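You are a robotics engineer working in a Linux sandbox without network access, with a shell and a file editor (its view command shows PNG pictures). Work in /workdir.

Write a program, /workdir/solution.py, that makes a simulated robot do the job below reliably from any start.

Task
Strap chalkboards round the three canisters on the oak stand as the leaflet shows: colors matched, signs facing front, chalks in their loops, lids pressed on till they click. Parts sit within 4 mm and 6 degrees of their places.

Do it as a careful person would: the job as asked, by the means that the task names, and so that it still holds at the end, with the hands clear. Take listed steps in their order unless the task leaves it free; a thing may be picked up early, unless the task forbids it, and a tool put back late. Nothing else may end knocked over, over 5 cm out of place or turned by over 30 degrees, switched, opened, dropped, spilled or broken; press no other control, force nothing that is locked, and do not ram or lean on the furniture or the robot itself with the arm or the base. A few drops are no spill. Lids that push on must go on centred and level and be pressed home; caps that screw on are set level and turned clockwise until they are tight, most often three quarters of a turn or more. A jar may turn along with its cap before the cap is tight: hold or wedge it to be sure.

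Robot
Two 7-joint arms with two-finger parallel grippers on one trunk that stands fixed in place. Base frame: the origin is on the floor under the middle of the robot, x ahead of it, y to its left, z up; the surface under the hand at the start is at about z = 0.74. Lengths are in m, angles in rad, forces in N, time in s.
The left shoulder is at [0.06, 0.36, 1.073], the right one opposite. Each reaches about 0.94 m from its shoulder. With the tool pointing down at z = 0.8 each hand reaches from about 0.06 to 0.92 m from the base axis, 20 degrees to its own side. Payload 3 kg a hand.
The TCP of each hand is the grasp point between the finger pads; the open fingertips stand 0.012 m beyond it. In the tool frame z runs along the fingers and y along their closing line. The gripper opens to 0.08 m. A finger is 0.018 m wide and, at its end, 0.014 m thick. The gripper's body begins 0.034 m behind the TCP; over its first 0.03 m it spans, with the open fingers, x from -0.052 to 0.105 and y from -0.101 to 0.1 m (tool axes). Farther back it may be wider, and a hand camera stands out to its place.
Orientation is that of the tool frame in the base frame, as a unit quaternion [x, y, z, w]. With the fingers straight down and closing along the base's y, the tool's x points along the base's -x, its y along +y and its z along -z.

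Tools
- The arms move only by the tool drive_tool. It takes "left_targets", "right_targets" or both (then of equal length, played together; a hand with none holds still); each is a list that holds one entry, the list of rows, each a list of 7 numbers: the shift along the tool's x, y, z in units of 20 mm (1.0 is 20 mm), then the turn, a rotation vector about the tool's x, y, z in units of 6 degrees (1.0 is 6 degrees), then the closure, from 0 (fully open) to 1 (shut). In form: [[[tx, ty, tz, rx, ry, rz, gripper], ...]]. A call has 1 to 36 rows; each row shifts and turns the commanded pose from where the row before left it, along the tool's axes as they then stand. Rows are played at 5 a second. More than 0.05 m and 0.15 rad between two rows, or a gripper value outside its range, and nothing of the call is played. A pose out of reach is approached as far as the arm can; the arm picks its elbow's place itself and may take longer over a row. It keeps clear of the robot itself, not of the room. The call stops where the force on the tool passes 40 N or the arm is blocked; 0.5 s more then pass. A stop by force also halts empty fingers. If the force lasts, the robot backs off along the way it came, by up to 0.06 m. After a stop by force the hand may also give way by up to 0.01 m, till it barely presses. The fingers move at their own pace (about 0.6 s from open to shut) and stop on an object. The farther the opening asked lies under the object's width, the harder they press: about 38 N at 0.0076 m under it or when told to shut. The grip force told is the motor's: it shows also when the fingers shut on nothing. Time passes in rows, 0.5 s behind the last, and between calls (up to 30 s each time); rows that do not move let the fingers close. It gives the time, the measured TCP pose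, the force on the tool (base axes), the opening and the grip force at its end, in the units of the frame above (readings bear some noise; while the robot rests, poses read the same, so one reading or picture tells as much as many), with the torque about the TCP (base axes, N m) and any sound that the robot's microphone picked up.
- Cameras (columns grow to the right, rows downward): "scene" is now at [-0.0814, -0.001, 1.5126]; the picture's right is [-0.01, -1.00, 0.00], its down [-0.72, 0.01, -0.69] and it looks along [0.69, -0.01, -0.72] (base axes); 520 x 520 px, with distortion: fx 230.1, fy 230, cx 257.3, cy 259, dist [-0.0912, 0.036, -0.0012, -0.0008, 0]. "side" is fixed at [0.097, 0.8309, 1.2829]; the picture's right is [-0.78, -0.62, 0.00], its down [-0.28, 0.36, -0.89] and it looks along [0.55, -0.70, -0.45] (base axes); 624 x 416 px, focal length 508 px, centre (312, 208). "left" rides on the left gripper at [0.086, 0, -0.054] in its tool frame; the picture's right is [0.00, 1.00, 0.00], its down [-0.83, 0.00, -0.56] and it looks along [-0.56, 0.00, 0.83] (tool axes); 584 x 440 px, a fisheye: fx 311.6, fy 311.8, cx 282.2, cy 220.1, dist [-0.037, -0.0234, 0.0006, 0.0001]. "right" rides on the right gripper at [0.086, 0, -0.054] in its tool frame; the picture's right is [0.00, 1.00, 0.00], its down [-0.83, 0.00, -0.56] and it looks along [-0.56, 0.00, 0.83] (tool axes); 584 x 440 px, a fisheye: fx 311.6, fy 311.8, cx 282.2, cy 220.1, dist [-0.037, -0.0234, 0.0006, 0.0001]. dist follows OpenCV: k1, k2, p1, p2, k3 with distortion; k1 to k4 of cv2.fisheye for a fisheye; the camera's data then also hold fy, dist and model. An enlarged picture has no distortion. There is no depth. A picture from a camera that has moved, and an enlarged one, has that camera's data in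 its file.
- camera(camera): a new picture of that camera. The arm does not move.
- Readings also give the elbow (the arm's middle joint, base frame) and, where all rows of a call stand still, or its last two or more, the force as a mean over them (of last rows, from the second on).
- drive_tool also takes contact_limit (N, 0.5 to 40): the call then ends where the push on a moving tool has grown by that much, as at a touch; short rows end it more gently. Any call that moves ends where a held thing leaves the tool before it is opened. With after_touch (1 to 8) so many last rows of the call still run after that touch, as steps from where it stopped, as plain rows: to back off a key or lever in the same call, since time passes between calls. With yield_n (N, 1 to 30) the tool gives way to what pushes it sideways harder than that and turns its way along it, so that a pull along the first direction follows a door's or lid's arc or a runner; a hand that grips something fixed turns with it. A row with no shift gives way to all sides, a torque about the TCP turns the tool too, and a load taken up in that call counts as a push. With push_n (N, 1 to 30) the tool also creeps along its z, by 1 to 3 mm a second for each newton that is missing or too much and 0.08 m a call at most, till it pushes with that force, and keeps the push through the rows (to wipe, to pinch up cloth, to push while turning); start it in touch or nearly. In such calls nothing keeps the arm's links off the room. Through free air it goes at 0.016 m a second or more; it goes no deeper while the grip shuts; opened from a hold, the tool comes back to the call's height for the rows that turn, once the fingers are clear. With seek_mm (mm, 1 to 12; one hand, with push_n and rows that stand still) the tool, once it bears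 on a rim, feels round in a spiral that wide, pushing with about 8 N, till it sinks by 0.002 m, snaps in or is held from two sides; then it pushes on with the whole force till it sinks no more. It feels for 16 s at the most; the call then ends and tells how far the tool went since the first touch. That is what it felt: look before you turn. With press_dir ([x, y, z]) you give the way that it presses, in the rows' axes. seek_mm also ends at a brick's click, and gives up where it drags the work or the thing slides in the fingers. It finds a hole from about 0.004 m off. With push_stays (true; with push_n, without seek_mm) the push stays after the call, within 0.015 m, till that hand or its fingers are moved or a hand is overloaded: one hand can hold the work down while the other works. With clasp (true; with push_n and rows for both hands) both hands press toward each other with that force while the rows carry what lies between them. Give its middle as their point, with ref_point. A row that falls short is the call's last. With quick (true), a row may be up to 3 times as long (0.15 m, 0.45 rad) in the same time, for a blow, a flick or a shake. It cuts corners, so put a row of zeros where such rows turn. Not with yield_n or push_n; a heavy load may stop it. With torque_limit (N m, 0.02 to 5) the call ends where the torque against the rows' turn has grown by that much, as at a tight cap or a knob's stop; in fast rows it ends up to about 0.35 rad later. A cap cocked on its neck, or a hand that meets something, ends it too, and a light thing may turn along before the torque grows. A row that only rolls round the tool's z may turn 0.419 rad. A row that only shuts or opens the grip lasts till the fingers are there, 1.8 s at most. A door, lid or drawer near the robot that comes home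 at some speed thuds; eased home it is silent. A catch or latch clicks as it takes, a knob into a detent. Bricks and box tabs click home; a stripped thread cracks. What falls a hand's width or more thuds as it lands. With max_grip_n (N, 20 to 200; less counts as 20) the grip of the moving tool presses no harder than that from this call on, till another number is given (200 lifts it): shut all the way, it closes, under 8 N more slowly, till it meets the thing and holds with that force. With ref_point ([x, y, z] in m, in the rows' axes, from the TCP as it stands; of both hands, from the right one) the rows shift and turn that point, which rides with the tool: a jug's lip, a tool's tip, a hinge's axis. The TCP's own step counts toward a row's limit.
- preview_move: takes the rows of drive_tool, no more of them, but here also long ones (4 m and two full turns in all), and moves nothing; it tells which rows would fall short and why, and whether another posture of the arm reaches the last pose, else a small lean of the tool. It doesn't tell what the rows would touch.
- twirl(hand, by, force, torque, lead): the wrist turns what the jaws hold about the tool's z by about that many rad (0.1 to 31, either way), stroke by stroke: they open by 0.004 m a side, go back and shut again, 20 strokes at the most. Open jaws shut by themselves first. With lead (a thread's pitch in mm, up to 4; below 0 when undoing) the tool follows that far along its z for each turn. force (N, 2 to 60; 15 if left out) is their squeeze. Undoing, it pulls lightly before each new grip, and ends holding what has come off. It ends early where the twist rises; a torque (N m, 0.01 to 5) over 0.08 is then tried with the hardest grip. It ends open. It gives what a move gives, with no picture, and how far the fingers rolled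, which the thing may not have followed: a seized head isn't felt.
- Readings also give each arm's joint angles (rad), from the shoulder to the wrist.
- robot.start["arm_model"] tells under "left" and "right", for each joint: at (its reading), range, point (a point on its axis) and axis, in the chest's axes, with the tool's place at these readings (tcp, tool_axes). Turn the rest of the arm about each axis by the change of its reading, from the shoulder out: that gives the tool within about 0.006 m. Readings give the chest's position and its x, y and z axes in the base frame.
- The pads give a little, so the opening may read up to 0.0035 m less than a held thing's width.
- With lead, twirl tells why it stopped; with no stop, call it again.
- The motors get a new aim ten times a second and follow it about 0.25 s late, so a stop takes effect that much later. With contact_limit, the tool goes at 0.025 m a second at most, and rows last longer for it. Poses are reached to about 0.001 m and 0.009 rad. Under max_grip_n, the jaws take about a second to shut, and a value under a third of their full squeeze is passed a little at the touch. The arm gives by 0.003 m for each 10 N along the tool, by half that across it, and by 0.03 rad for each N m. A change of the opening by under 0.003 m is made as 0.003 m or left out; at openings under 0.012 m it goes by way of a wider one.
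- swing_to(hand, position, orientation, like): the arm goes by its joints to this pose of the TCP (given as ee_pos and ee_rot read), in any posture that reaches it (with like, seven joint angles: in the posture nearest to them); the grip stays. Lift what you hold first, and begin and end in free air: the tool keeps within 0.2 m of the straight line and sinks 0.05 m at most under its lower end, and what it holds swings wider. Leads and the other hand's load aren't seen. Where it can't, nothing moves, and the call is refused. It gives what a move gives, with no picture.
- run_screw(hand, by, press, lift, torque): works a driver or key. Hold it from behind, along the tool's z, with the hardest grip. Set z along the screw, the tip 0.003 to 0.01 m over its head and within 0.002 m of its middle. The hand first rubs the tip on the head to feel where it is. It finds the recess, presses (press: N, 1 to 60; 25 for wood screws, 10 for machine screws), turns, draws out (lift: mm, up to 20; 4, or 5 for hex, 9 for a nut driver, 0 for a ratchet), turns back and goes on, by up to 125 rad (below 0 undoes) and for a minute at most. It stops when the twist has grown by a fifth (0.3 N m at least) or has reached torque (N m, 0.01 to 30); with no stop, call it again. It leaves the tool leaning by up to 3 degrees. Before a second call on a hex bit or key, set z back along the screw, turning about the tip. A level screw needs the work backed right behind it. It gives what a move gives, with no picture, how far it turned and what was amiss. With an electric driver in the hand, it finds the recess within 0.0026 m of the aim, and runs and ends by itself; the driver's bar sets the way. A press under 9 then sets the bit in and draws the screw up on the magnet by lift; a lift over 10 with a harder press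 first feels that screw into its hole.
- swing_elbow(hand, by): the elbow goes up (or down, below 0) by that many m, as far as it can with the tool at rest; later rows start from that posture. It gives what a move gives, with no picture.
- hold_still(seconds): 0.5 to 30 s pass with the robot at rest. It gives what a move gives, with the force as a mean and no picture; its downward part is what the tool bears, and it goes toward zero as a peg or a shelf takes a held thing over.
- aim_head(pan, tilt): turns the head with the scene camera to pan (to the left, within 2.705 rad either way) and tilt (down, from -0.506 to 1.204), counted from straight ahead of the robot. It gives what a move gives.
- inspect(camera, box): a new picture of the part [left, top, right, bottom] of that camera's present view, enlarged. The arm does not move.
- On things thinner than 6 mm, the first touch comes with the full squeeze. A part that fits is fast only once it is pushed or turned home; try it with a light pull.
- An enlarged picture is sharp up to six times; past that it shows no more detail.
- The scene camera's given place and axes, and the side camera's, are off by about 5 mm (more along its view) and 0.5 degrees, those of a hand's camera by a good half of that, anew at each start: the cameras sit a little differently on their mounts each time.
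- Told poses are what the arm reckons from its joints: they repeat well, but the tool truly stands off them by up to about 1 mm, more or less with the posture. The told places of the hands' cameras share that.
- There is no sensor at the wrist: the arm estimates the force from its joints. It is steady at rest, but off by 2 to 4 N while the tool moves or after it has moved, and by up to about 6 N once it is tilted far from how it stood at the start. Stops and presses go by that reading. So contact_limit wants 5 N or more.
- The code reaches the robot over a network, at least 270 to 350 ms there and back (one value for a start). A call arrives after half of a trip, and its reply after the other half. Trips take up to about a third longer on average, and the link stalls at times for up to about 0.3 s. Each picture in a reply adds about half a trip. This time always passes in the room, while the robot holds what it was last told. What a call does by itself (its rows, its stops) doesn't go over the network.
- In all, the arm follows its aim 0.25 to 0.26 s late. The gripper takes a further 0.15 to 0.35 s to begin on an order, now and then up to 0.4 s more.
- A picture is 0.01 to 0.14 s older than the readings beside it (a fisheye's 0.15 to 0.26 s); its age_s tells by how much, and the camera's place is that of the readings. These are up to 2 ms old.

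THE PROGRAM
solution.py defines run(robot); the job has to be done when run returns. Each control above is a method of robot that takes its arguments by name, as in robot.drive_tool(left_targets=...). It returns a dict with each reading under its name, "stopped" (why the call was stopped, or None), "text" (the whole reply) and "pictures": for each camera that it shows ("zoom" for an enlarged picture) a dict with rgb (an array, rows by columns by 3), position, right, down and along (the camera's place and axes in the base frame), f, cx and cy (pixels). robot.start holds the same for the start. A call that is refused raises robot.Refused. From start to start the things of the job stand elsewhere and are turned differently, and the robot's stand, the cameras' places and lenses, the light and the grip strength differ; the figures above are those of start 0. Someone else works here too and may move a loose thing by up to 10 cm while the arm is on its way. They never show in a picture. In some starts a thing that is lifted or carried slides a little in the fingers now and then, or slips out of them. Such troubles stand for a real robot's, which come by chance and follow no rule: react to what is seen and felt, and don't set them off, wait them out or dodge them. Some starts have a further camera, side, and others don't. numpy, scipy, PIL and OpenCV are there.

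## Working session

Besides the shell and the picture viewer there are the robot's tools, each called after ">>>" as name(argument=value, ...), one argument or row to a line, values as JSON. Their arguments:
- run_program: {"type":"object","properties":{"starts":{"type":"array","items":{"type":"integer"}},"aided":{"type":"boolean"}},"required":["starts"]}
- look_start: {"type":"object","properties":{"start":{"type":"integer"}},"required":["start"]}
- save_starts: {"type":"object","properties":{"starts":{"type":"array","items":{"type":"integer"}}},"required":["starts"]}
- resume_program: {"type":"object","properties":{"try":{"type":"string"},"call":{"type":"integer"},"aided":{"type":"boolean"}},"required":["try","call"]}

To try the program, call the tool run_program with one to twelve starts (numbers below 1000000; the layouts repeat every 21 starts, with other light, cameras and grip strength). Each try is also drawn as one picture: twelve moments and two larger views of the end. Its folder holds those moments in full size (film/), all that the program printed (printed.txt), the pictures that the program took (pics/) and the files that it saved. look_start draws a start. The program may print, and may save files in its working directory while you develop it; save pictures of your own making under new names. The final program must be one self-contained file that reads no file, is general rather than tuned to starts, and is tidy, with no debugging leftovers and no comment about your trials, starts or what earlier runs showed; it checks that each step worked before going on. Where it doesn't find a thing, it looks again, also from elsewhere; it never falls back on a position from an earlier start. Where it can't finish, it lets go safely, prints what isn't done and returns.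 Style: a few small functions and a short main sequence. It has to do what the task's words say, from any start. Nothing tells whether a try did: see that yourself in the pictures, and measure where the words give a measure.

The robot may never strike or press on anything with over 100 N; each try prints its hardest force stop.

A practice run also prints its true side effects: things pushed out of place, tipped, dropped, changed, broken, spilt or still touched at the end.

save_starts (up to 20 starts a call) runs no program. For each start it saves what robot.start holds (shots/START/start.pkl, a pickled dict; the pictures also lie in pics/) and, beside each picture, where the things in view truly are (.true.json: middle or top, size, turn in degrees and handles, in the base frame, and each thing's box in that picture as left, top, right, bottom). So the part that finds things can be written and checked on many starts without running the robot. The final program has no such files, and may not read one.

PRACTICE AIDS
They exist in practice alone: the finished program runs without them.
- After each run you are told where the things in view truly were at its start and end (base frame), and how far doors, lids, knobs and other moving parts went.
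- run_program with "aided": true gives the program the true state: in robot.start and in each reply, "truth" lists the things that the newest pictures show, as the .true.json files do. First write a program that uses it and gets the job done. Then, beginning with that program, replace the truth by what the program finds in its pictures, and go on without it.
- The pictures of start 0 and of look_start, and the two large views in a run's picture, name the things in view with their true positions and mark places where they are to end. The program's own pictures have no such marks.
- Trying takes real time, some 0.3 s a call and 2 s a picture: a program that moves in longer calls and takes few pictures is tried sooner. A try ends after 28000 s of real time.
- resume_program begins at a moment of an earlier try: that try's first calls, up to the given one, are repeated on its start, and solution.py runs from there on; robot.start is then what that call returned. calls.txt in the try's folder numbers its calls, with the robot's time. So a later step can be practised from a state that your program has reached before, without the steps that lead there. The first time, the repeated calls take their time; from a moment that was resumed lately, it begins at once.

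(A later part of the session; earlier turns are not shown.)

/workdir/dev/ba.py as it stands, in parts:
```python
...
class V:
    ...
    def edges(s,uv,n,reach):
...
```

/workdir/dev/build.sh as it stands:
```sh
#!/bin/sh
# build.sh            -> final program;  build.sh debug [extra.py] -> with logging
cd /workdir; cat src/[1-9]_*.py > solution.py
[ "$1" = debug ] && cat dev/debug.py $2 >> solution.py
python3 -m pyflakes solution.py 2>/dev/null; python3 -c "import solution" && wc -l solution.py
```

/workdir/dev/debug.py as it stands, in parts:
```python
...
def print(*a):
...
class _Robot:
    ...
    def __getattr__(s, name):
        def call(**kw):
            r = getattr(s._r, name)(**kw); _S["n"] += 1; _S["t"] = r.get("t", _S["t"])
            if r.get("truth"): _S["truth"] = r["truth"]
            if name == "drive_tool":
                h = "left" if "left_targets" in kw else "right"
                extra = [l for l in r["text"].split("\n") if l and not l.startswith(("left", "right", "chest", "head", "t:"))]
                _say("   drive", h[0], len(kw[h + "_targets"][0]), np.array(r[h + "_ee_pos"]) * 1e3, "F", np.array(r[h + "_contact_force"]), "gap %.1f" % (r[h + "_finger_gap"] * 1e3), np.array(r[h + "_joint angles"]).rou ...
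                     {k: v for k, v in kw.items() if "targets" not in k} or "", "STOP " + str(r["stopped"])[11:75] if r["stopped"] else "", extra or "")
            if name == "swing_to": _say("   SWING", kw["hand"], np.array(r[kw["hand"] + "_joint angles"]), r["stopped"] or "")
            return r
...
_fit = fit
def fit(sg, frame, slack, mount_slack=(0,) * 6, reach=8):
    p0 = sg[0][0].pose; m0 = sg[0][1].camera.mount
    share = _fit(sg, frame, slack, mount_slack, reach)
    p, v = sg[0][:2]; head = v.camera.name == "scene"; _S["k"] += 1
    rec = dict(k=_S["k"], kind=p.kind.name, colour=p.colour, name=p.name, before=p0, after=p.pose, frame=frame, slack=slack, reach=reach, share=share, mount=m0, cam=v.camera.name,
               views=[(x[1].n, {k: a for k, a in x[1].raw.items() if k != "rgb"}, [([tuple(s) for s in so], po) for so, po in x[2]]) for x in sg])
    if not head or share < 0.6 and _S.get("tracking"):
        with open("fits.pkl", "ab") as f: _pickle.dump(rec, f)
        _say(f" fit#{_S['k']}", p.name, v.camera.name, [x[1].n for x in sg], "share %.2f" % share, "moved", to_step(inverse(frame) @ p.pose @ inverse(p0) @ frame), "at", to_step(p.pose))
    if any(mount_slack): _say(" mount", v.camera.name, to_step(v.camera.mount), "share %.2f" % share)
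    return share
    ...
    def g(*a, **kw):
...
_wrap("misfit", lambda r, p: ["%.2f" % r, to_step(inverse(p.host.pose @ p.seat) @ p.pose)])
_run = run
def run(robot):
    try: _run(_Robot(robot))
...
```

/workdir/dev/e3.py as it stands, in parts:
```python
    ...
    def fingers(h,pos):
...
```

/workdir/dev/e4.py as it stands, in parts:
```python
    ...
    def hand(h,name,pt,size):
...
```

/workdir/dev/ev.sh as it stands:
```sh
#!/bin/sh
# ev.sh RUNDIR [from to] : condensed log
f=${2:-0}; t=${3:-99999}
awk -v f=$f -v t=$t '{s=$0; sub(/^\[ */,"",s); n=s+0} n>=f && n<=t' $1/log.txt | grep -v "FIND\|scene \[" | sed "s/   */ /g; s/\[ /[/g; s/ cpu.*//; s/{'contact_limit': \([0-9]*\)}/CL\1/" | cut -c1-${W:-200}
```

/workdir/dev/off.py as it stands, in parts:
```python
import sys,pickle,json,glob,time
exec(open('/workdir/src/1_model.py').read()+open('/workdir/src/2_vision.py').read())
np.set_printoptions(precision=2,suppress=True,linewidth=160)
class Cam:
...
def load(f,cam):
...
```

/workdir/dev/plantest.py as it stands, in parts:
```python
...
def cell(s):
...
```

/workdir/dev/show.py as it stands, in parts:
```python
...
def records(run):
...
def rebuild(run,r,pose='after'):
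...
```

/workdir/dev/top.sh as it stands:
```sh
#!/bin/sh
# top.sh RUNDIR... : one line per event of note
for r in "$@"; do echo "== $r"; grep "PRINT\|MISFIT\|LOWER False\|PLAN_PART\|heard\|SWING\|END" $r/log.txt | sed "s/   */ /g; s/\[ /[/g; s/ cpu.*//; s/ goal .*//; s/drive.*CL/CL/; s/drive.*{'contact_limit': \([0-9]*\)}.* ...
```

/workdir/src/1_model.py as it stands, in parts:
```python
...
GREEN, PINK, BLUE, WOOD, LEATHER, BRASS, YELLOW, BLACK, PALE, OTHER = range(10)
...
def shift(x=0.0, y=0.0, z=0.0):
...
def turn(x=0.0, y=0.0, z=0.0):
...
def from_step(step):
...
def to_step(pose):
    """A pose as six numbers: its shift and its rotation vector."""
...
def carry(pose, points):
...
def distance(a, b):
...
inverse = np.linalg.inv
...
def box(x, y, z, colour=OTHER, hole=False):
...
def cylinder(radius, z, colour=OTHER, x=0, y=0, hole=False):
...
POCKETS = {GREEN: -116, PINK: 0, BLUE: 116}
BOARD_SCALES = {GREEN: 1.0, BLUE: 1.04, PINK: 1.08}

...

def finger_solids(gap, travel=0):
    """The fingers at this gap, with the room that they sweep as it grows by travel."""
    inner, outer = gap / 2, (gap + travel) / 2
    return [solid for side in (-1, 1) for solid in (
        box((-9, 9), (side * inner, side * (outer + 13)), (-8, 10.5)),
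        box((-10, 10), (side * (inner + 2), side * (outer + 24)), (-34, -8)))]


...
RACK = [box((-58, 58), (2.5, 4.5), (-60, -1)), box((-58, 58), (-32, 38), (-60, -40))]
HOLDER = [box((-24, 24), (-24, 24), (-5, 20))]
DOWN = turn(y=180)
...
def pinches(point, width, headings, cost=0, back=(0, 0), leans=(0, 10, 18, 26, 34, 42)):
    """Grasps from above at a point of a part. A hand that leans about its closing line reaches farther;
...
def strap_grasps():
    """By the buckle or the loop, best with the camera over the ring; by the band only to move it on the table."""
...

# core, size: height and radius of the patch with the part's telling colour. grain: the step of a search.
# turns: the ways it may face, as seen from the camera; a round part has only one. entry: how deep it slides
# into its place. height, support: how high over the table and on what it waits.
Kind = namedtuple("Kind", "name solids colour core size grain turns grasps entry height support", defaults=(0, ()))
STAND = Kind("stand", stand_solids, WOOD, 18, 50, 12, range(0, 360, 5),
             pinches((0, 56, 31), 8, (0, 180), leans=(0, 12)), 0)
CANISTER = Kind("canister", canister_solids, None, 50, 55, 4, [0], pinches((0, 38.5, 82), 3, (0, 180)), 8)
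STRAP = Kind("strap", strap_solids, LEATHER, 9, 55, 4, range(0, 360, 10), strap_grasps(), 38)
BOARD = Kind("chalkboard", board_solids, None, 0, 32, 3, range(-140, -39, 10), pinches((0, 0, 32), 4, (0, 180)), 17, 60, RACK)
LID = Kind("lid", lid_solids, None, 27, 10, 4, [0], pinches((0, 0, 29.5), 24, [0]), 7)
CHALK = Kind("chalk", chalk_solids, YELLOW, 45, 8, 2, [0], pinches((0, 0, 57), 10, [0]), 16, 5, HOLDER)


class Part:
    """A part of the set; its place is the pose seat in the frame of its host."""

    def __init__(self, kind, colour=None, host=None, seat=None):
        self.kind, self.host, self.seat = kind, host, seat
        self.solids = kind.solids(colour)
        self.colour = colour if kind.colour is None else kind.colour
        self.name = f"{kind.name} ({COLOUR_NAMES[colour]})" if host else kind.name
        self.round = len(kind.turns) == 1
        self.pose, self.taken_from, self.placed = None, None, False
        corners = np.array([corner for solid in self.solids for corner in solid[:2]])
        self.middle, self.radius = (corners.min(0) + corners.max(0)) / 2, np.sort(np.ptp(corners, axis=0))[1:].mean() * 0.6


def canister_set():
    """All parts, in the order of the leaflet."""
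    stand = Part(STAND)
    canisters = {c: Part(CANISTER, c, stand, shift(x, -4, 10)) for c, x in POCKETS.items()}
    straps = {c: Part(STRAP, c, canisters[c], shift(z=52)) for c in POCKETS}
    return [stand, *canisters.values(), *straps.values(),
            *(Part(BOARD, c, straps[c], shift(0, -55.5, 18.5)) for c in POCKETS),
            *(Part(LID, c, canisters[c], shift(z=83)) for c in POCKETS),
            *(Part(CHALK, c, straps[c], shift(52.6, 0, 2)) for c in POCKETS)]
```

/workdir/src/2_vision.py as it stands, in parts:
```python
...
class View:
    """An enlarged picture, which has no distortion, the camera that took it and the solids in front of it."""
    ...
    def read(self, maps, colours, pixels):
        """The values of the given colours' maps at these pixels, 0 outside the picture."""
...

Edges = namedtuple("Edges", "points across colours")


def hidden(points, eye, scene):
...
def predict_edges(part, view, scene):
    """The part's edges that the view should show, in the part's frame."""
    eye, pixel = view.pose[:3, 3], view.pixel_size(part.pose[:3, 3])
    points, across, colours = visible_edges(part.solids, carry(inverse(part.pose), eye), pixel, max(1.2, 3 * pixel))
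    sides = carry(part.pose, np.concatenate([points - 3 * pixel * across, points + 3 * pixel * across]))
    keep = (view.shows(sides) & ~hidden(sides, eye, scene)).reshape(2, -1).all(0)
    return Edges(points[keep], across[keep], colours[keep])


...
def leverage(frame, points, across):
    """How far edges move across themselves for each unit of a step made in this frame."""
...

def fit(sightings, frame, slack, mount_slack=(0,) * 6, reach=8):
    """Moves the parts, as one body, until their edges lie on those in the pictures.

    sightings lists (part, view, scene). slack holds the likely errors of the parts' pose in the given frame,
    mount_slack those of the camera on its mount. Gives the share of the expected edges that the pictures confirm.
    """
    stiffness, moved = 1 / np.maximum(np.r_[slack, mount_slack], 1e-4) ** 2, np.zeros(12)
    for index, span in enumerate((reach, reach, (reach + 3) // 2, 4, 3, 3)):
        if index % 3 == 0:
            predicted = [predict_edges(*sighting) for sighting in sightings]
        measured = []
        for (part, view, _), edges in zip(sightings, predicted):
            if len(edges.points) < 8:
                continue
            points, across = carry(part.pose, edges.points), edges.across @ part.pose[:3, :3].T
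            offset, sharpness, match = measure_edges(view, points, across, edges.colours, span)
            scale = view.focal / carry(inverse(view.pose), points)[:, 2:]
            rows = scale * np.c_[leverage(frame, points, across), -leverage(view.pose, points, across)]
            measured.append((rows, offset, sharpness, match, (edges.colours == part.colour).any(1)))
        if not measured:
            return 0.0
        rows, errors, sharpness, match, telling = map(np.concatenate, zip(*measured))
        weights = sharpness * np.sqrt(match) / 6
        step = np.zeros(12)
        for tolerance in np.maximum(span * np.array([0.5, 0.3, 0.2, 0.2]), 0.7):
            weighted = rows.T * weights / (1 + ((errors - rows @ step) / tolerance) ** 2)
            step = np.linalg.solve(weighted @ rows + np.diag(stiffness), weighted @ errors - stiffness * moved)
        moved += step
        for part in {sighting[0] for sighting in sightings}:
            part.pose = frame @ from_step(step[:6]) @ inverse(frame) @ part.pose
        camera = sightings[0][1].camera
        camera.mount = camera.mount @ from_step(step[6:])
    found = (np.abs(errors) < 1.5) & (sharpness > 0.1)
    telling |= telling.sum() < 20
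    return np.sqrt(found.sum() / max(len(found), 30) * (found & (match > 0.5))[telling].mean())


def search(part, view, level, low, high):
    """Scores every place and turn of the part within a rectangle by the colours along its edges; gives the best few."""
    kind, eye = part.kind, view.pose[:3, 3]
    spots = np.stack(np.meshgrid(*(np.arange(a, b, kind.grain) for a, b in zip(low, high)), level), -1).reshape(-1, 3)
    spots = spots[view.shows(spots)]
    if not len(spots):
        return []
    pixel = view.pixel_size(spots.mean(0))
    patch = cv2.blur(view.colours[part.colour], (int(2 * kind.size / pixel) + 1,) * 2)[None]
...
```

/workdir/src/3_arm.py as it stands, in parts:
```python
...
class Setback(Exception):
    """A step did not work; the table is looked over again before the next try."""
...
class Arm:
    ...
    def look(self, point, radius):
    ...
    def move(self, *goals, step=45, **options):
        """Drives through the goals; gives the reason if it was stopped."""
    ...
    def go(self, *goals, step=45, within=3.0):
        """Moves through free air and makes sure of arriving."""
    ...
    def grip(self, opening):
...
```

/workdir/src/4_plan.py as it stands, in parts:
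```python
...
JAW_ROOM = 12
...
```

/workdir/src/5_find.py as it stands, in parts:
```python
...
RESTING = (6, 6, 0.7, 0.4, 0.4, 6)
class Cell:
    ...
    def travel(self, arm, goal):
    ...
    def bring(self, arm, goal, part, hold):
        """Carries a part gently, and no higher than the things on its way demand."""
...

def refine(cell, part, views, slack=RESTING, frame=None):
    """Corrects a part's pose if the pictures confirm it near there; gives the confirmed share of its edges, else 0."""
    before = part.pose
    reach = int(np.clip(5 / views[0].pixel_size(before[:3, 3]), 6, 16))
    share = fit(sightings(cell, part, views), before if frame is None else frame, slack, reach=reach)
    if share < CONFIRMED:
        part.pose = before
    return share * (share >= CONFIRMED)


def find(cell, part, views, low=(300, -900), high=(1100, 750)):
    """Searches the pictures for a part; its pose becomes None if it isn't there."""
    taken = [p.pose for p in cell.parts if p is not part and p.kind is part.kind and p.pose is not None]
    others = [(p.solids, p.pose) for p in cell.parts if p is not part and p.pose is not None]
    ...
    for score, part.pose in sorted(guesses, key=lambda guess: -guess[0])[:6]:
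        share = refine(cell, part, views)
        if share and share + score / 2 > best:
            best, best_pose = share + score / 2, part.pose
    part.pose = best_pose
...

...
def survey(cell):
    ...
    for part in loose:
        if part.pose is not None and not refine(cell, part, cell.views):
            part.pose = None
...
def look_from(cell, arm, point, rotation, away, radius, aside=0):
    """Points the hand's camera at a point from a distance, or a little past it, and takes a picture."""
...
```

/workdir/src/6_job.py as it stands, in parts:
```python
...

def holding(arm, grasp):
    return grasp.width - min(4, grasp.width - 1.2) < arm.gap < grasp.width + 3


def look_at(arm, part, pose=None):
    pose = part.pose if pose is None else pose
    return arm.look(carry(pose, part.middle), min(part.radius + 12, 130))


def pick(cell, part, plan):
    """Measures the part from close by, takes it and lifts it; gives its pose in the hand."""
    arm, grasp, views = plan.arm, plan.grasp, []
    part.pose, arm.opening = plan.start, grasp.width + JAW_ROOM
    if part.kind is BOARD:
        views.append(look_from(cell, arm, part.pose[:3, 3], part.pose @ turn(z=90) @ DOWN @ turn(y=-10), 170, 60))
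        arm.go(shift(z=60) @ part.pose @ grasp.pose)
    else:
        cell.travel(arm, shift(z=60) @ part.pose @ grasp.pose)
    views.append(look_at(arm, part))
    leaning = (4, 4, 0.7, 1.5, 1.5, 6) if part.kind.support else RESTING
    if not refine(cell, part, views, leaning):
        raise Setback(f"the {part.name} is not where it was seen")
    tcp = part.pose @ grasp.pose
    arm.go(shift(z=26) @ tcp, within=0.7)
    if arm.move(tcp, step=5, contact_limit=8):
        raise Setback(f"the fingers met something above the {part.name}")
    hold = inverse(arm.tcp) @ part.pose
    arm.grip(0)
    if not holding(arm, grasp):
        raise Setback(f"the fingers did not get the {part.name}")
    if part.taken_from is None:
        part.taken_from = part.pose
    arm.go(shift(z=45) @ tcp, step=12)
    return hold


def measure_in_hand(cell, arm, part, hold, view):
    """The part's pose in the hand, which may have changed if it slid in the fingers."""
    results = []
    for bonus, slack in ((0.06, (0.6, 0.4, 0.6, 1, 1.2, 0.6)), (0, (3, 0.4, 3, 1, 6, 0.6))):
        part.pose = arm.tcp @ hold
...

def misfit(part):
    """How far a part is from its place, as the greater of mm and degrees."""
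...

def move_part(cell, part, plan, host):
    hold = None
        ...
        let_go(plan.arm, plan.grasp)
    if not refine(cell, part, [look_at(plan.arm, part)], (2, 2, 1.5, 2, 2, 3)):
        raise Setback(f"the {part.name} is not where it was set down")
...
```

```bash
cd /workdir && cat > dev/sub.py <<'E'
def sub(f,a,b,n=1):
    f='/workdir/'+f; s=open(f).read(); assert s.count(a)>=1,(f,a); open(f,'w').write(s.replace(a,b) if n==0 else s.replace(a,b,n))
def between(f,a,b,new):
    f='/workdir/'+f; s=open(f).read(); i=s.index(a); j=s.index(b,i) if b else len(s); open(f,'w').write(s[:i]+new+s[j:])
E
python3 - <<'E'
exec(open('dev/sub.py').read())
M='src/1_model.py'
between(M,'BOARD_SCALES =','def finger_solids','''BOARD_SCALES = {GREEN: 1.0, BLUE: 1.04, PINK: 1.076}


def stand_solids(_):
    return [box((-186, 186), (-60, 60), (0, 18), WOOD), box((-186, 186), (52.3, 60), (18, 35.5), WOOD),
            *(cylinder(41.4, (10, 18), WOOD, x, -4, hole=True) for x in POCKETS.values())]


def canister_solids(colour):
    return [cylinder(39.95, (0.7, 86.5), colour), cylinder(44, (51, 51.4), colour), cylinder(39.7, (86.5, 89.5), BLACK),
            cylinder(37.1, (87.9, 89.5), BLACK, hole=True), cylinder(37.1, (3.3, 87.9), PALE, hole=True)]


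def strap_solids(_):
    return [cylinder(44.2, (1.1, 18), LEATHER), cylinder(8.4, (0.4, 18), LEATHER, 52.6),
            box((-11.05, 11.05), (-52.6, -42.8), (0.2, 18.1), BRASS),
            cylinder(41, (0, 18), LEATHER, hole=True), cylinder(6.4, (2, 18), LEATHER, 52.6, hole=True),
            box((-8.3, 8.3), (-49.9, -46.05), (0, 18.1), BRASS, hole=True)]


def board_solids(colour):
    """The plate and the painted border are squares with round shoulders; the clip is on the back."""
    solids = [box((-6.5, 6.5), (1.8, 7.6), (0, 2.9), PALE), box((-6.5, 6.5), (6.5, 7.6), (-16.5, 0), PALE)]
    layers = [(29.4, 19.95, 11.8, (-1.8, 1.8), BLACK), (26.4, 16.5, 11.8, (-1.82, -1.8), colour),
              (23.3, 16.4, 8.9, (-1.84, -1.82), BLACK)]
    for *sizes, y, paint in layers:
        side, corner, radius = np.multiply(sizes, BOARD_SCALES[colour])
        solids += [box((-x, x), y, (-z, z), paint) for x, z in ((side, corner), (corner, side))]
        for x, z in product((-corner, corner), repeat=2):
            solids.append(box((x - radius, x + radius), y, (z - radius, z + radius), paint)._replace(axis=1))
    return solids


def lid_solids(colour):
    return [cylinder(35, (0, 7.1), WOOD), cylinder(40.4, (7.1, 14.3), WOOD), cylinder(11.9, (17, 35), colour)]


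def chalk_solids(_):
    return [cylinder(5, (0, 61.4), YELLOW)]


''')
between(M,'# core, size:','class Part','''# core, size: height and radius of the patch with the part's telling colour. grain: the step of a search.
# turns: the ways it may face, as seen from the camera; a round part has only one. entry: how deep it slides
# into its place. hover: where it is held, off that place, to be measured. height, support: how high over the
# table and on what it waits.
Kind = namedtuple("Kind", "name solids colour core size grain turns grasps entry hover height support", defaults=(0, ()))
STAND = Kind("stand", stand_solids, WOOD, 18, 50, 12, range(0, 360, 5),
             pinches((0, 56, 31), 8, (0, 180), leans=(0, 12)), 0, (0, 0, 25))
CANISTER = Kind("canister", canister_solids, None, 50, 55, 4, [0], pinches((0, 38.5, 82), 3, (0, 180)), 8, (0, 0, 30))
STRAP = Kind("strap", strap_solids, LEATHER, 9, 55, 4, range(0, 360, 10), strap_grasps(), 38, (0, 0, 58))
BOARD = Kind("chalkboard", board_solids, None, 0, 32, 3, range(-140, -39, 10), pinches((0, 0, 32), 3.6, (0, 180)),
             16, (0, -7, 44), 60, RACK)
LID = Kind("lid", lid_solids, None, 27, 10, 4, [0], pinches((0, 0, 30), 24, [0]), 7, (25, 0, 35))
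CHALK = Kind("chalk", chalk_solids, YELLOW, 45, 8, 2, [0], pinches((0, 0, 57), 10, [0]), 16, (0, 0, 38), 5, HOLDER)


''')
sub(M,'shift(0, -55.5, 18.5)','shift(0, -55.2, 18.3)')
V='src/2_vision.py'
sub(V,'max(1.2, 3 * pixel)','max(0.7, 3 * pixel)')
between(V,'            scale = view.focal / carry','        step = np.zeros(12)','''            scale = view.focal / carry(inverse(view.pose), points)[:, 2]
            rows = scale[:, None] * np.c_[leverage(frame, points, across), -leverage(view.pose, points, across)]
            weights = sharpness * np.sqrt(match) / 6
            found = (np.abs(offset) < np.maximum(0.45 * scale, 1.5)) & (sharpness > 0.1)
            measured.append((rows, offset, weights / max(weights @ scale ** 2 / BEST_VIEW, 1), found, match, edges.colours))
        if not measured:
            return 0.0
        rows, errors, weights, found, match, colours = map(np.concatenate, zip(*measured))
''')
between(V,'    found = (np.abs(errors) < 1.5)','def search','''    outline, telling = colours[:, 0] != colours[:, 1], (colours == part.colour).any(1)
    telling = outline & (telling | ((outline & telling).sum() < 20))
    return np.sqrt(found[outline].sum() / max(outline.sum(), 30) * (found & (match > 0.5))[telling].sum() / max(telling.sum(), 1))


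''')
sub(V,'''Edges = namedtuple("Edges", "points across colours")
''','''Edges = namedtuple("Edges", "points across colours")
BEST_VIEW = 1 / 0.05 ** 2  # the most weight that one picture gets, since the models are not exact
''')
J='src/6_job.py'
between(J,'def holding','def misfit','''def holding(arm, grasp):
    return grasp.width - min(4, grasp.width - 1.2) < arm.gap < grasp.width + 3


def look_at(arm, part, pose=None):
    pose = part.pose if pose is None else pose
    return arm.look(carry(pose, part.middle), min(part.radius + 12, 130))


def feel_toward(arm, goal, within):
    """Moves slowly to a pose and makes sure of arriving; tells whether the way was free."""
    for _ in range(4):
        if arm.move(goal, step=5, contact_limit=7):
            return False
        if np.abs(to_step(inverse(goal) @ arm.tcp)).max() < within:
            break
    return True


def pick(cell, part, plan):
    """Measures the part from close by and takes it; gives its pose in the hand."""
    arm, grasp, views = plan.arm, plan.grasp, []
    part.pose, arm.opening = plan.start, grasp.width + JAW_ROOM
    if part.kind is BOARD:
        views.append(look_from(cell, arm, part.pose[:3, 3], part.pose @ turn(z=90) @ DOWN @ turn(y=-10), 170, 60))
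        arm.go(shift(z=60) @ part.pose @ grasp.pose)
    else:
        cell.travel(arm, shift(z=60) @ part.pose @ grasp.pose)
    views.append(look_at(arm, part))
    leaning = (4, 4, 0.7, 1.5, 1.5, 6) if part.kind.support else RESTING
    if not refine(cell, part, views, leaning):
        raise Setback(f"the {part.name} is not where it was seen")
    tcp = part.pose @ grasp.pose
    arm.go(shift(z=26) @ tcp, within=0.8)
    if not feel_toward(arm, tcp, 1.5) and distance(arm.tcp, tcp) > 3:
        raise Setback(f"the fingers met something above the {part.name}")
    x, _, z, _, pivot, _ = to_step(inverse(arm.tcp) @ tcp)
    arm.grip(0)
    if not holding(arm, grasp):
        raise Setback(f"the fingers did not get the {part.name}")
    if part.taken_from is None:
        part.taken_from = part.pose
    return from_step([x, 0, z, 0, pivot, 0]) @ inverse(grasp.pose)


def measure_in_hand(cell, arm, part, hold):
    """The part's pose in the hand; it may have slid down or pivoted between the fingers."""
    view, best, best_hold = look_at(arm, part, arm.tcp @ hold), 0, hold
    guesses = [(0, 0, 0.06, (0.6, 0.5, 0.6, 0.7, 1.2, 0.6)), *((slide, pivot, 0, (3, 0.5, 3, 0.7, 6, 0.6))
               for slide, pivot in product((0, 5, 10), (0, 8, -8, 16, -16, 26, -26)))]
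    for index, (slide, pivot, bonus, slack) in enumerate(guesses):
        if index < 2 or best < 0.8:
            part.pose = shift(z=-slide) @ arm.tcp @ turn(y=pivot) @ hold
            share = refine(cell, part, [view], slack, arm.tcp)
            if share and share + bonus > best:
                best, best_hold = share + bonus, inverse(arm.tcp) @ part.pose
    return best_hold


def lower(arm, tcp, entry):
    """Slides the held part down into its place; tells whether it got all the way."""
    if feel_toward(arm, shift(z=entry + 4) @ tcp, 0.45):
        arm.move(shift(z=-1.5) @ tcp, step=2, contact_limit=6)
    return arm.tcp[2, 3] < tcp[2, 3] + 3


def press(arm):
    """Presses a lid down, harder and harder, until it clicks."""
    for force in (21, 27, 33, 40):
        if not arm.clicked:
            arm.move(shift(z=-40) @ arm.aim, step=1.2, contact_limit=force)
    return arm.clicked


def place(cell, part, plan, host, hold):
    """Measures the held part and its host from one standpoint and sets the one on the other, or on the table.
    If it catches, it is tried again, and then a little to each side. Tells whether it went in."""
    arm, goal, kind = plan.arm, plan.goal, part.kind
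    entry, seat = kind.entry * bool(host or kind.support), inverse(host.pose) @ goal if host else None
    for attempt, nudge in enumerate(((0, 0), (0, 0), (1.6, 0), (-1.6, 0), (0, 1), (0, -1))):
        hover = goal @ shift(*kind.hover) @ inverse(hold)
        if attempt:
            arm.go(shift(z=max(hover[2, 3] - arm.aim[2, 3], 0)) @ arm.aim, hover, step=8)
        else:
            cell.bring(arm, hover, part, hold)
        if not holding(arm, plan.grasp):
            raise Setback(f"the {part.name} slipped out of the fingers")
        hold = measure_in_hand(cell, arm, part, hold)
        if host:
            view = arm.look(goal[:3, 3], 130) if host is cell.stand else look_at(arm, host)
            if not refine(cell, host, [view], (4, 4, 1, 0.6, 0.6, 3)):
                return False
            goal = host.pose @ seat
        arm.clicked, tcp = False, goal @ inverse(hold)
        tcp[:2, 3] += tcp[:2, :2] @ nudge
        if lower(arm, tcp, entry) and (kind is not LID or not host or press(arm)):
            part.pose = arm.tcp @ hold
            return True
    return False


def let_go(arm, grasp):
    arm.grip(grasp.width + JAW_ROOM)
    arm.go(shift(z=5) @ arm.aim, shift(z=55) @ arm.aim, step=15)


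''')
between(J,'def move_part','    if not refine(cell, part, [look_at(plan.arm','''def lift_and_place(cell, part, plan, host, hold):
    """Tells whether the part is down at its goal; a setback is passed on only when the hand is empty."""
    try:
        plan.arm.go(shift(z=5) @ plan.arm.aim, shift(z=45) @ plan.arm.aim, step=12)
        return place(cell, part, plan, host, hold)
    except Setback as setback:
        if not holding(plan.arm, plan.grasp):
            raise
        print("Setback:", setback)
        return False


def move_part(cell, part, plan, host):
    """Takes a part and sets it down as planned; if that fails, it is put back."""
    try:
        hold = pick(cell, part, plan)
        back = plan._replace(goal=part.pose)
        if not lift_and_place(cell, part, plan, host, hold):
            lift_and_place(cell, part, back, None, hold)
            raise Setback(f"the {part.name} would not go into its place")
    finally:
        let_go(plan.arm, plan.grasp)
''')
sub('dev/debug.py','_run = run\n','''_persist = persist
def persist(action, done, tries): return _persist(action, done, min(tries, globals().get("_TRIES", 99)))
_run = run
''')
sub('dev/debug.py','''if l and not l.startswith(("left", "right", "chest", "head", "t:"))]''','''if l and not l.startswith(("left", "right", "chest", "head", "t:", "stop"))]''')
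E
echo "_TRIES = 3" > /tmp/x.py; dev/build.sh debug /tmp/x.py
python3 - <<'E'
exec(open('/workdir/dev/show.py').read().split("if __name__")[0])
import collections
res=collections.defaultdict(list)
for run in ('runs/010_start3','runs/010_start12'):
    for k,r in records(run).items():
        if r['cam']=='scene' or r['share']<0.3 or k%2: continue
        p,sg=rebuild(run,r,'before'); s=fit(sg,r['frame'],r['slack'],reach=r['reach'])
        res[(r['kind'],r['slack'][:3])].append((r['share'],s,*to_step(inverse(r['frame'])@p.pose@inverse(r['before'])@r['frame'])[:3]))
for k,v in sorted(res.items()): v=np.array(v); print(k,len(v),'old',v[:,0].mean().round(2),'new mean/min',v[:,1].mean().round(2),v[:,1].min().round(2),v[:,2:].mean(0))
E
```

```text
1095 solution.py
('canister', (0.6, 0.4, 0.6)) 2 old 0.82 new mean/min 0.8 0.71 [-0.07  0.18  0.07]
('canister', (2, 2, 1.5)) 4 old 0.77 new mean/min 0.84 0.81 [ 0.03 -0.01  0.22]
('canister', (3, 0.4, 3)) 4 old 0.77 new mean/min 0.79 0.69 [-0.4  -0.81  0.26]
('canister', (4, 4, 1)) 3 old 0.85 new mean/min 0.95 0.9 [-0.2   0.08  0.23]
('canister', (6, 6, 0.7)) 6 old 0.76 new mean/min 0.81 0.68 [-0.19  0.01 -0.55]
('canister', (20, 20, 20)) 3 old 0.6 new mean/min 0.58 0.39 [-0.51 -0.7  -0.57]
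('chalk', (0.6, 0.4, 0.6)) 6 old 0.73 new mean/min 0.82 0.5 [-0.07 -0.1  -0.06]
('chalk', (2, 2, 1.5)) 2 old 0.85 new mean/min 0.9 0.83 [-1.15  0.82  0.31]
('chalk', (3, 0.4, 3)) 5 old 0.81 new mean/min 0.84 0.64 [ 0.58 -0.03 -0.42]
('chalk', (4, 4, 0.7)) 5 old 0.78 new mean/min 0.9 0.83 [ 0.33 -0.15  0.02]
('chalkboard', (0.6, 0.4, 0.6)) 11 old 0.45 new mean/min 0.64 0.48 [0.01 0.32 0.01]
('chalkboard', (2, 2, 1.5)) 1 old 0.52 new mean/min 0.84 0.84 [ 1.38 -0.21 -0.64]
('chalkboard', (3, 0.4, 3)) 6 old 0.62 new mean/min 0.75 0.68 [0.13 0.21 0.02]
('chalkboard', (4, 4, 0.7)) 4 old 0.72 new mean/min 0.86 0.85 [-0.84 -0.2  -0.45]
('lid', (0.6, 0.4, 0.6)) 16 old 0.45 new mean/min 0.46 0.0 [-0.24 -0.09 -0.4 ]
('lid', (3, 0.4, 3)) 9 old 0.41 new mean/min 0.43 0.0 [-0.78 -0.3  -0.93]
('lid', (6, 6, 0.7)) 10 old 0.58 new mean/min 0.64 0.61 [ 0.84 -1.33 -0.27]
('stand', (4, 4, 1)) 2 old 0.95 new mean/min 0.99 0.98 [-0.5   0.7  -0.19]
('strap', (0.6, 0.4, 0.6)) 2 old 0.96 new mean/min 0.99 0.99 [-0.11  0.11  0.04]
('strap', (2, 2, 1.5)) 4 old 0.98 new mean/min 0.98 0.96 [-0.18  0.22  0.13]
('strap', (3, 0.4, 3)) 4 old 0.93 new mean/min 0.97 0.94 [ 0.09 -0.1  -0.13]
('strap', (4, 4, 1)) 11 old 0.68 new mean/min 0.79 0.68 [ 0.   -1.28  0.26]
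('strap', (6, 6, 0.7)) 5 old 0.95 new mean/min 0.97 0.88 [ 0.59 -0.22 -0.06]
('strap', (20, 20, 20)) 2 old 0.91 new mean/min 0.72 0.51 [-0.45 -1.04 -0.4 ]
```

```bash
cd /workdir && python3 - <<'E'
exec(open('dev/sub.py').read())
between('src/2_vision.py','    outline, telling = colours','def search','''    outline = colours[:, 0] != colours[:, 1]
    return (found * np.where(match > 0.5, 1, 0.5))[outline].sum() / max(outline.sum(), 30)


''')
E
cat > /tmp/t.py <<'E'
exec(open('/workdir/dev/show.py').read().split("if __name__")[0])
import collections
res=collections.defaultdict(list)
for run in ('runs/010_start3','runs/010_start12'):
    for k,r in records(run).items():
        if r['cam']=='scene' or r['share']<0.3 or k%2 or len(r['views'])>2: continue
        p,sg=rebuild(run,r,'before'); s=fit(sg,r['frame'],r['slack'],reach=r['reach'])
        p.pose=shift(9,9,0)@r['before']; f=fit(sg,r['frame'],r['slack'],reach=r['reach'])
        res[(r['kind'],r['slack'][:3])].append((r['share'],s,f))
for k,v in sorted(res.items()): v=np.array(v); print(k,len(v),'new mean/min',v[:,1].mean().round(2),v[:,1].min().round(2),'false max',v[:,2].max().round(2))
def head(run,ns):
    cam=Cam(); cam.name='scene'; out=[]
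    for n in ns:
        j=json.load(open(f'{run}/pics/{n:03d}_zoom.json')); j=j.get('camera',j)
        j['rgb']=cv2.imread(f'{run}/pics/{n:03d}_zoom.png')[...,::-1].copy(); out.append(View(j,cam))
    return out
for run in ('runs/010_start3','runs/010_start12'):
    ns=sorted(int(f[-12:-9]) for f in glob.glob(run+'/pics/*_zoom.png'))
    for views in (head(run,ns[:3]),head(run,ns[-3:])):
        for p in [canister_set()[i] for i in (0,1,2,3,4,7,8,9,10,11,12,13)]:
            gs=sorted([g for v in views for g in search(p,v,740+p.kind.height,(300,-900),(1100,750))],key=lambda g:-g[0])[:6]; o=[]
            for sc,p.pose in gs:
                s=fit([(p,v,[]) for v in views],p.pose,(6,6,.7,.4,.4,6),reach=6)
                if s>.35: o.append('%.2f/%.2f@%.0f,%.0f'%(sc,s,*p.pose[:2,3]))
            print(p.name,*o)
        break
E
python3 /tmp/t.py
```

```text
('canister', (0.6, 0.4, 0.6)) 2 new mean/min 0.8 0.74 false max 0.29
('canister', (2, 2, 1.5)) 4 new mean/min 0.94 0.93 false max 0.25
('canister', (3, 0.4, 3)) 4 new mean/min 0.81 0.72 false max 0.22
('canister', (4, 4, 1)) 3 new mean/min 0.97 0.95 false max 0.32
('canister', (6, 6, 0.7)) 6 new mean/min 0.91 0.88 false max 0.88
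('chalk', (0.6, 0.4, 0.6)) 6 new mean/min 0.82 0.51 false max 0.23
('chalk', (2, 2, 1.5)) 2 new mean/min 0.9 0.84 false max 0.21
('chalk', (3, 0.4, 3)) 5 new mean/min 0.84 0.64 false max 0.59
('chalk', (4, 4, 0.7)) 5 new mean/min 0.9 0.83 false max 1.0
('chalkboard', (0.6, 0.4, 0.6)) 11 new mean/min 0.69 0.58 false max 0.44
('chalkboard', (2, 2, 1.5)) 1 new mean/min 0.85 0.85 false max 0.27
('chalkboard', (3, 0.4, 3)) 6 new mean/min 0.77 0.72 false max 0.39
('chalkboard', (4, 4, 0.7)) 4 new mean/min 0.82 0.81 false max 0.25
('lid', (0.6, 0.4, 0.6)) 16 new mean/min 0.77 0.62 false max 0.19
('lid', (3, 0.4, 3)) 9 new mean/min 0.76 0.58 false max 0.21
('lid', (6, 6, 0.7)) 10 new mean/min 0.9 0.88 false max 0.17
('stand', (4, 4, 1)) 2 new mean/min 0.99 0.98 false max 0.72
('strap', (0.6, 0.4, 0.6)) 2 new mean/min 0.99 0.99 false max 0.16
('strap', (2, 2, 1.5)) 4 new mean/min 0.93 0.85 false max 0.18
('strap', (3, 0.4, 3)) 4 new mean/min 0.96 0.94 false max 0.35
('strap', (4, 4, 1)) 11 new mean/min 0.8 0.71 false max 0.34
('strap', (6, 6, 0.7)) 5 new mean/min 0.96 0.88 false max 0.18
stand 0.79/1.00@735,-14 0.55/0.62@731,-47 0.52/0.66@741,33 0.50/0.69@378,-338 0.46/0.60@746,69 0.45/0.72@379,-382
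canister (green) 0.27/0.73@652,254
canister (pink) 0.19/0.68@767,249 0.18/0.68@767,249 0.11/0.59@652,254
canister (blue) 0.25/0.79@528,246 0.11/0.40@557,5
strap (green) 0.63/0.99@703,-306 0.62/0.99@703,-306 0.62/0.98@834,-288 0.58/0.98@834,-288 0.54/0.99@546,-441
chalkboard (green) 0.39/0.92@565,-84 0.12/0.41@580,-136 0.11/0.50@590,-96 0.11/0.42@554,-36
chalkboard (pink) 0.46/0.87@525,122 0.42/0.87@525,122 0.12/0.36@550,72 0.11/0.45@530,68 0.10/0.43@505,110
chalkboard (blue) 0.31/0.91@545,19 0.17/0.41@519,68 0.16/0.40@562,-33
lid (green) 0.49/0.83@798,397 0.16/0.38@589,-103
lid (pink) 0.70/0.89@536,404
lid (blue) 0.56/0.88@673,387
chalk (green) 0.70/0.70@523,-237 0.69/0.70@512,-275 0.68/0.70@523,-237 0.67/0.73@501,-314 0.66/0.73@501,-314 0.64/0.70@512,-275
stand 0.81/1.00@721,-23 0.53/0.59@721,-57 0.52/0.70@721,10 0.46/0.50@721,-101 0.43/0.47@376,-336 0.41/0.51@616,100
canister (green) 0.32/0.80@645,250
canister (pink) 0.25/0.75@773,237 0.21/0.75@773,237 0.10/0.36@543,90
canister (blue) 0.38/0.90@524,243
strap (green) 0.64/0.98@541,-371 0.58/0.95@659,-329 0.56/0.95@659,-329 0.50/0.98@811,-306 0.47/0.98@811,-306
chalkboard (green) 0.37/0.93@518,-84 0.10/0.40@509,-32
chalkboard (pink) 0.43/0.91@553,123 0.43/0.91@553,123 0.15/0.46@574,129 0.14/0.45@574,129 0.12/0.42@574,76 0.12/0.40@551,71
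chalkboard (blue) 0.32/0.93@536,19 0.17/0.39@553,72 0.15/0.40@553,72 0.11/0.36@550,-30 0.11/0.38@521,70
lid (green) 0.54/0.87@785,372
lid (pink) 0.71/0.92@532,391
lid (blue) 0.52/0.93@666,383
chalk (green) 0.76/0.71@508,-229 0.72/0.68@497,-268 0.70/0.68@497,-268 0.68/0.71@508,-229 0.64/0.71@518,-191 0.63/0.71@518,-191
```

```bash
cd /workdir && python3 - <<'E'
exec(open('dev/sub.py').read())
V='src/2_vision.py'
between(V,'    outline = colours[:, 0]','def search','''    outline = colours[:, 0] != colours[:, 1]
    share = (found * np.where(match > 0.5, 1, 0.5))[outline].sum() / max(outline.sum(), 30)
    telling = outline & (colours == part.colour).any(1)
    return np.sqrt(share * (found & (match > 0.5))[telling].sum() / max(telling.sum(), 1)) if by_colour else share


''')
sub(V,'mount_slack=(0,) * 6, reach=8):','mount_slack=(0,) * 6, reach=8, by_colour=False):')
sub(V,'''Gives the share of the expected edges that the pictures confirm.
''','''Gives the share of the expected edges that the pictures confirm;
    by_colour makes the edges of the part's telling colour count as much as all the others.
''')
F='src/5_find.py'
sub(F,'def refine(cell, part, views, slack=RESTING, frame=None):','def refine(cell, part, views, slack=RESTING, frame=None, by_colour=False):')
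sub(F,'slack, reach=reach)','slack, reach=reach, by_colour=by_colour)')
sub(F,'''        share = refine(cell, part, views)
''','''        share = refine(cell, part, views, by_colour=True)
''')
sub(F,'not refine(cell, part, cell.views):','not refine(cell, part, cell.views, by_colour=True):')
sub('dev/debug.py','def fit(sg, frame, slack, mount_slack=(0,) * 6, reach=8):','def fit(sg, frame, slack, mount_slack=(0,) * 6, reach=8, **kw):')
sub('dev/debug.py','_fit(sg, frame, slack, mount_slack, reach)','_fit(sg, frame, slack, mount_slack, reach, **kw)')
E
dev/build.sh debug /tmp/x.py
```

```text
1097 solution.py
```

>>> run_program(
  starts=[3,12],
  aided=true,
)

```text
start 3: the program ran to its end; ended at 887 s after 424 calls; force stops 0; side effects: none; picture: runs/011_start3/film.png
truly, at the start (base frame, m): oak stand middle [0.735, -0.014, 0.758], turned -98.0 degrees; green enamel canister middle [0.654, 0.254, 0.785], turned -94.0 degrees; leather strap middle [0.827, -0.296, 0.749], turned -97.0 degrees; green bordered chalkboard middle [0.569, -0.083, 0.8], turned -79.0 degrees; yellow chalk middle [0.523, -0.237, 0.776], turned -106.0 degrees; pink enamel canister middle [0.768, 0.249, 0.785], turned -97.0 degrees; leather strap middle [0.696, -0.313, 0.749], turned -104.0 degrees; pink bordered chalkboard middle [0.53, 0.124, 0.8], turned -79.0 degrees; yellow chalk middle [0.512, -0.275, 0.776], turned -106.0 degrees; blue enamel canister middle [0.529, 0.246, 0.785], turned -84.0 degrees; leather strap middle [0.541, -0.448, 0.749], turned -90.0 degrees; blue bordered chalkboard middle [0.549, 0.02, 0.8], turned -79.0 degrees; yellow chalk middle [0.501, -0.313, 0.776], turned -106.0 degrees; green knobbed lid middle [0.801, 0.397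, 0.758], turned -22.0 degrees; pink knobbed lid middle [0.539, 0.405, 0.758], turned 117.0 degrees; blue knobbed lid middle [0.675, 0.387, 0.758], turned 36.0 degrees
truly, at the end (base frame, m): oak stand middle [0.735, -0.014, 0.758], turned -98.0 degrees; green enamel canister middle [0.748, 0.102, 0.795], turned -103.0 degrees; leather strap middle [0.71, -0.137, 0.811], turned -98.0 degrees; green bordered chalkboard middle [0.696, 0.107, 0.82], turned -97.0 degrees; yellow chalk middle [0.742, 0.05, 0.836], turned -29.0 degrees; pink enamel canister middle [0.733, -0.013, 0.795], turned -122.0 degrees; leather strap middle [0.744, 0.094, 0.811], turned -97.0 degrees; pink bordered chalkboard middle [0.682, -0.006, 0.82], turned -97.0 degrees; yellow chalk middle [0.512, -0.275, 0.776], turned -106.0 degrees; blue enamel canister middle [0.716, -0.129, 0.795], turned -117.0 degrees; leather strap middle [0.729, -0.021, 0.811], turned -97.0 degrees; blue bordered chalkboard middle [0.663, -0.123, 0.82], turned -98.0 degrees; yellow chalk middle [0.707, -0.182, 0.836], turned -86.0 degrees; green knobbed lid middle [0.748, 0.102, 0.851], turned -23.0 degrees; pink knobbed lid middle [0.733, -0.013, 0.851], turned 91.0 degrees; blue knobbed lid middle [0.716, -0.129, 0.851], turned 46.0 degrees
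[163 358] Setback: the right arm was stopped: stopped in row 5 (right hand): the held thing left the tool; the commanded pose is now the measured one
[389 801] Setback: the chalk (pink) is not where it was set down
[397 825] Setback: the chalk (pink) is not where it was seen
[405 848] Setback: the chalk (pink) is not where it was seen
[424 887] Not done: chalk (pink)

start 12: the program ran to its end; ended at 793 s after 371 calls; force stops 1, the hardest at 40 N; side effects: none; picture: runs/011_start12/film.png
truly, at the start (base frame, m): oak stand middle [0.724, -0.03, 0.758], turned -90.0 degrees; green enamel canister middle [0.647, 0.244, 0.785], turned -86.0 degrees; leather strap middle [0.809, -0.321, 0.749], turned -122.0 degrees; green bordered chalkboard middle [0.524, -0.09, 0.8], turned -100.0 degrees; yellow chalk middle [0.521, -0.198, 0.776], turned -106.0 degrees; pink enamel canister middle [0.776, 0.231, 0.785], turned 118.0 degrees; leather strap middle [0.659, -0.346, 0.749], turned -90.0 degrees; pink bordered chalkboard middle [0.558, 0.117, 0.8], turned -100.0 degrees; yellow chalk middle [0.511, -0.237, 0.776], turned -106.0 degrees; blue enamel canister middle [0.526, 0.237, 0.785], turned -83.0 degrees; leather strap middle [0.54, -0.387, 0.749], turned -92.0 degrees; blue bordered chalkboard middle [0.541, 0.013, 0.8], turned -100.0 degrees; yellow chalk middle [0.5, -0.275, 0.776], turned -106.0 degrees; green knobbed lid middle [0.788, 0.366, 0.758], turned 17.0 degrees; pink knobbed lid middle [0.533, 0.386, 0.758], turned 8.0 degrees; blue knobbed lid middle [0.668, 0.377, 0.758], turned -12.0 degrees
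truly, at the end (base frame, m): oak stand middle [0.724, -0.03, 0.758], turned -90.0 degrees; green enamel canister middle [0.721, 0.087, 0.795], turned -105.0 degrees; leather strap middle [0.717, -0.038, 0.811], turned -90.0 degrees; green bordered chalkboard middle [0.669, 0.086, 0.82], turned -90.0 degrees; yellow chalk middle [0.721, 0.035, 0.836], turned -42.0 degrees; pink enamel canister middle [0.721, -0.03, 0.795], turned 104.0 degrees; leather strap middle [0.717, 0.079, 0.811], turned -90.0 degrees; pink bordered chalkboard middle [0.669, -0.029, 0.82], turned -90.0 degrees; yellow chalk middle [0.721, -0.199, 0.836], turned -98.0 degrees; blue enamel canister middle [0.721, -0.145, 0.795], turned -123.0 degrees; leather strap middle [0.718, -0.154, 0.811], turned -90.0 degrees; blue bordered chalkboard middle [0.669, -0.146, 0.82], turned -90.0 degrees; yellow chalk middle [0.722, -0.083, 0.836], turned -80.0 degrees; green knobbed lid middle [0.721, 0.087, 0.851], turned 9.0 degrees; pink knobbed lid middle [0.721, -0.03, 0.851], turned -25.0 degrees; blue knobbed lid middle [0.721, -0.145, 0.851], turned -8.0 degrees
[371 793] The set is complete.
```

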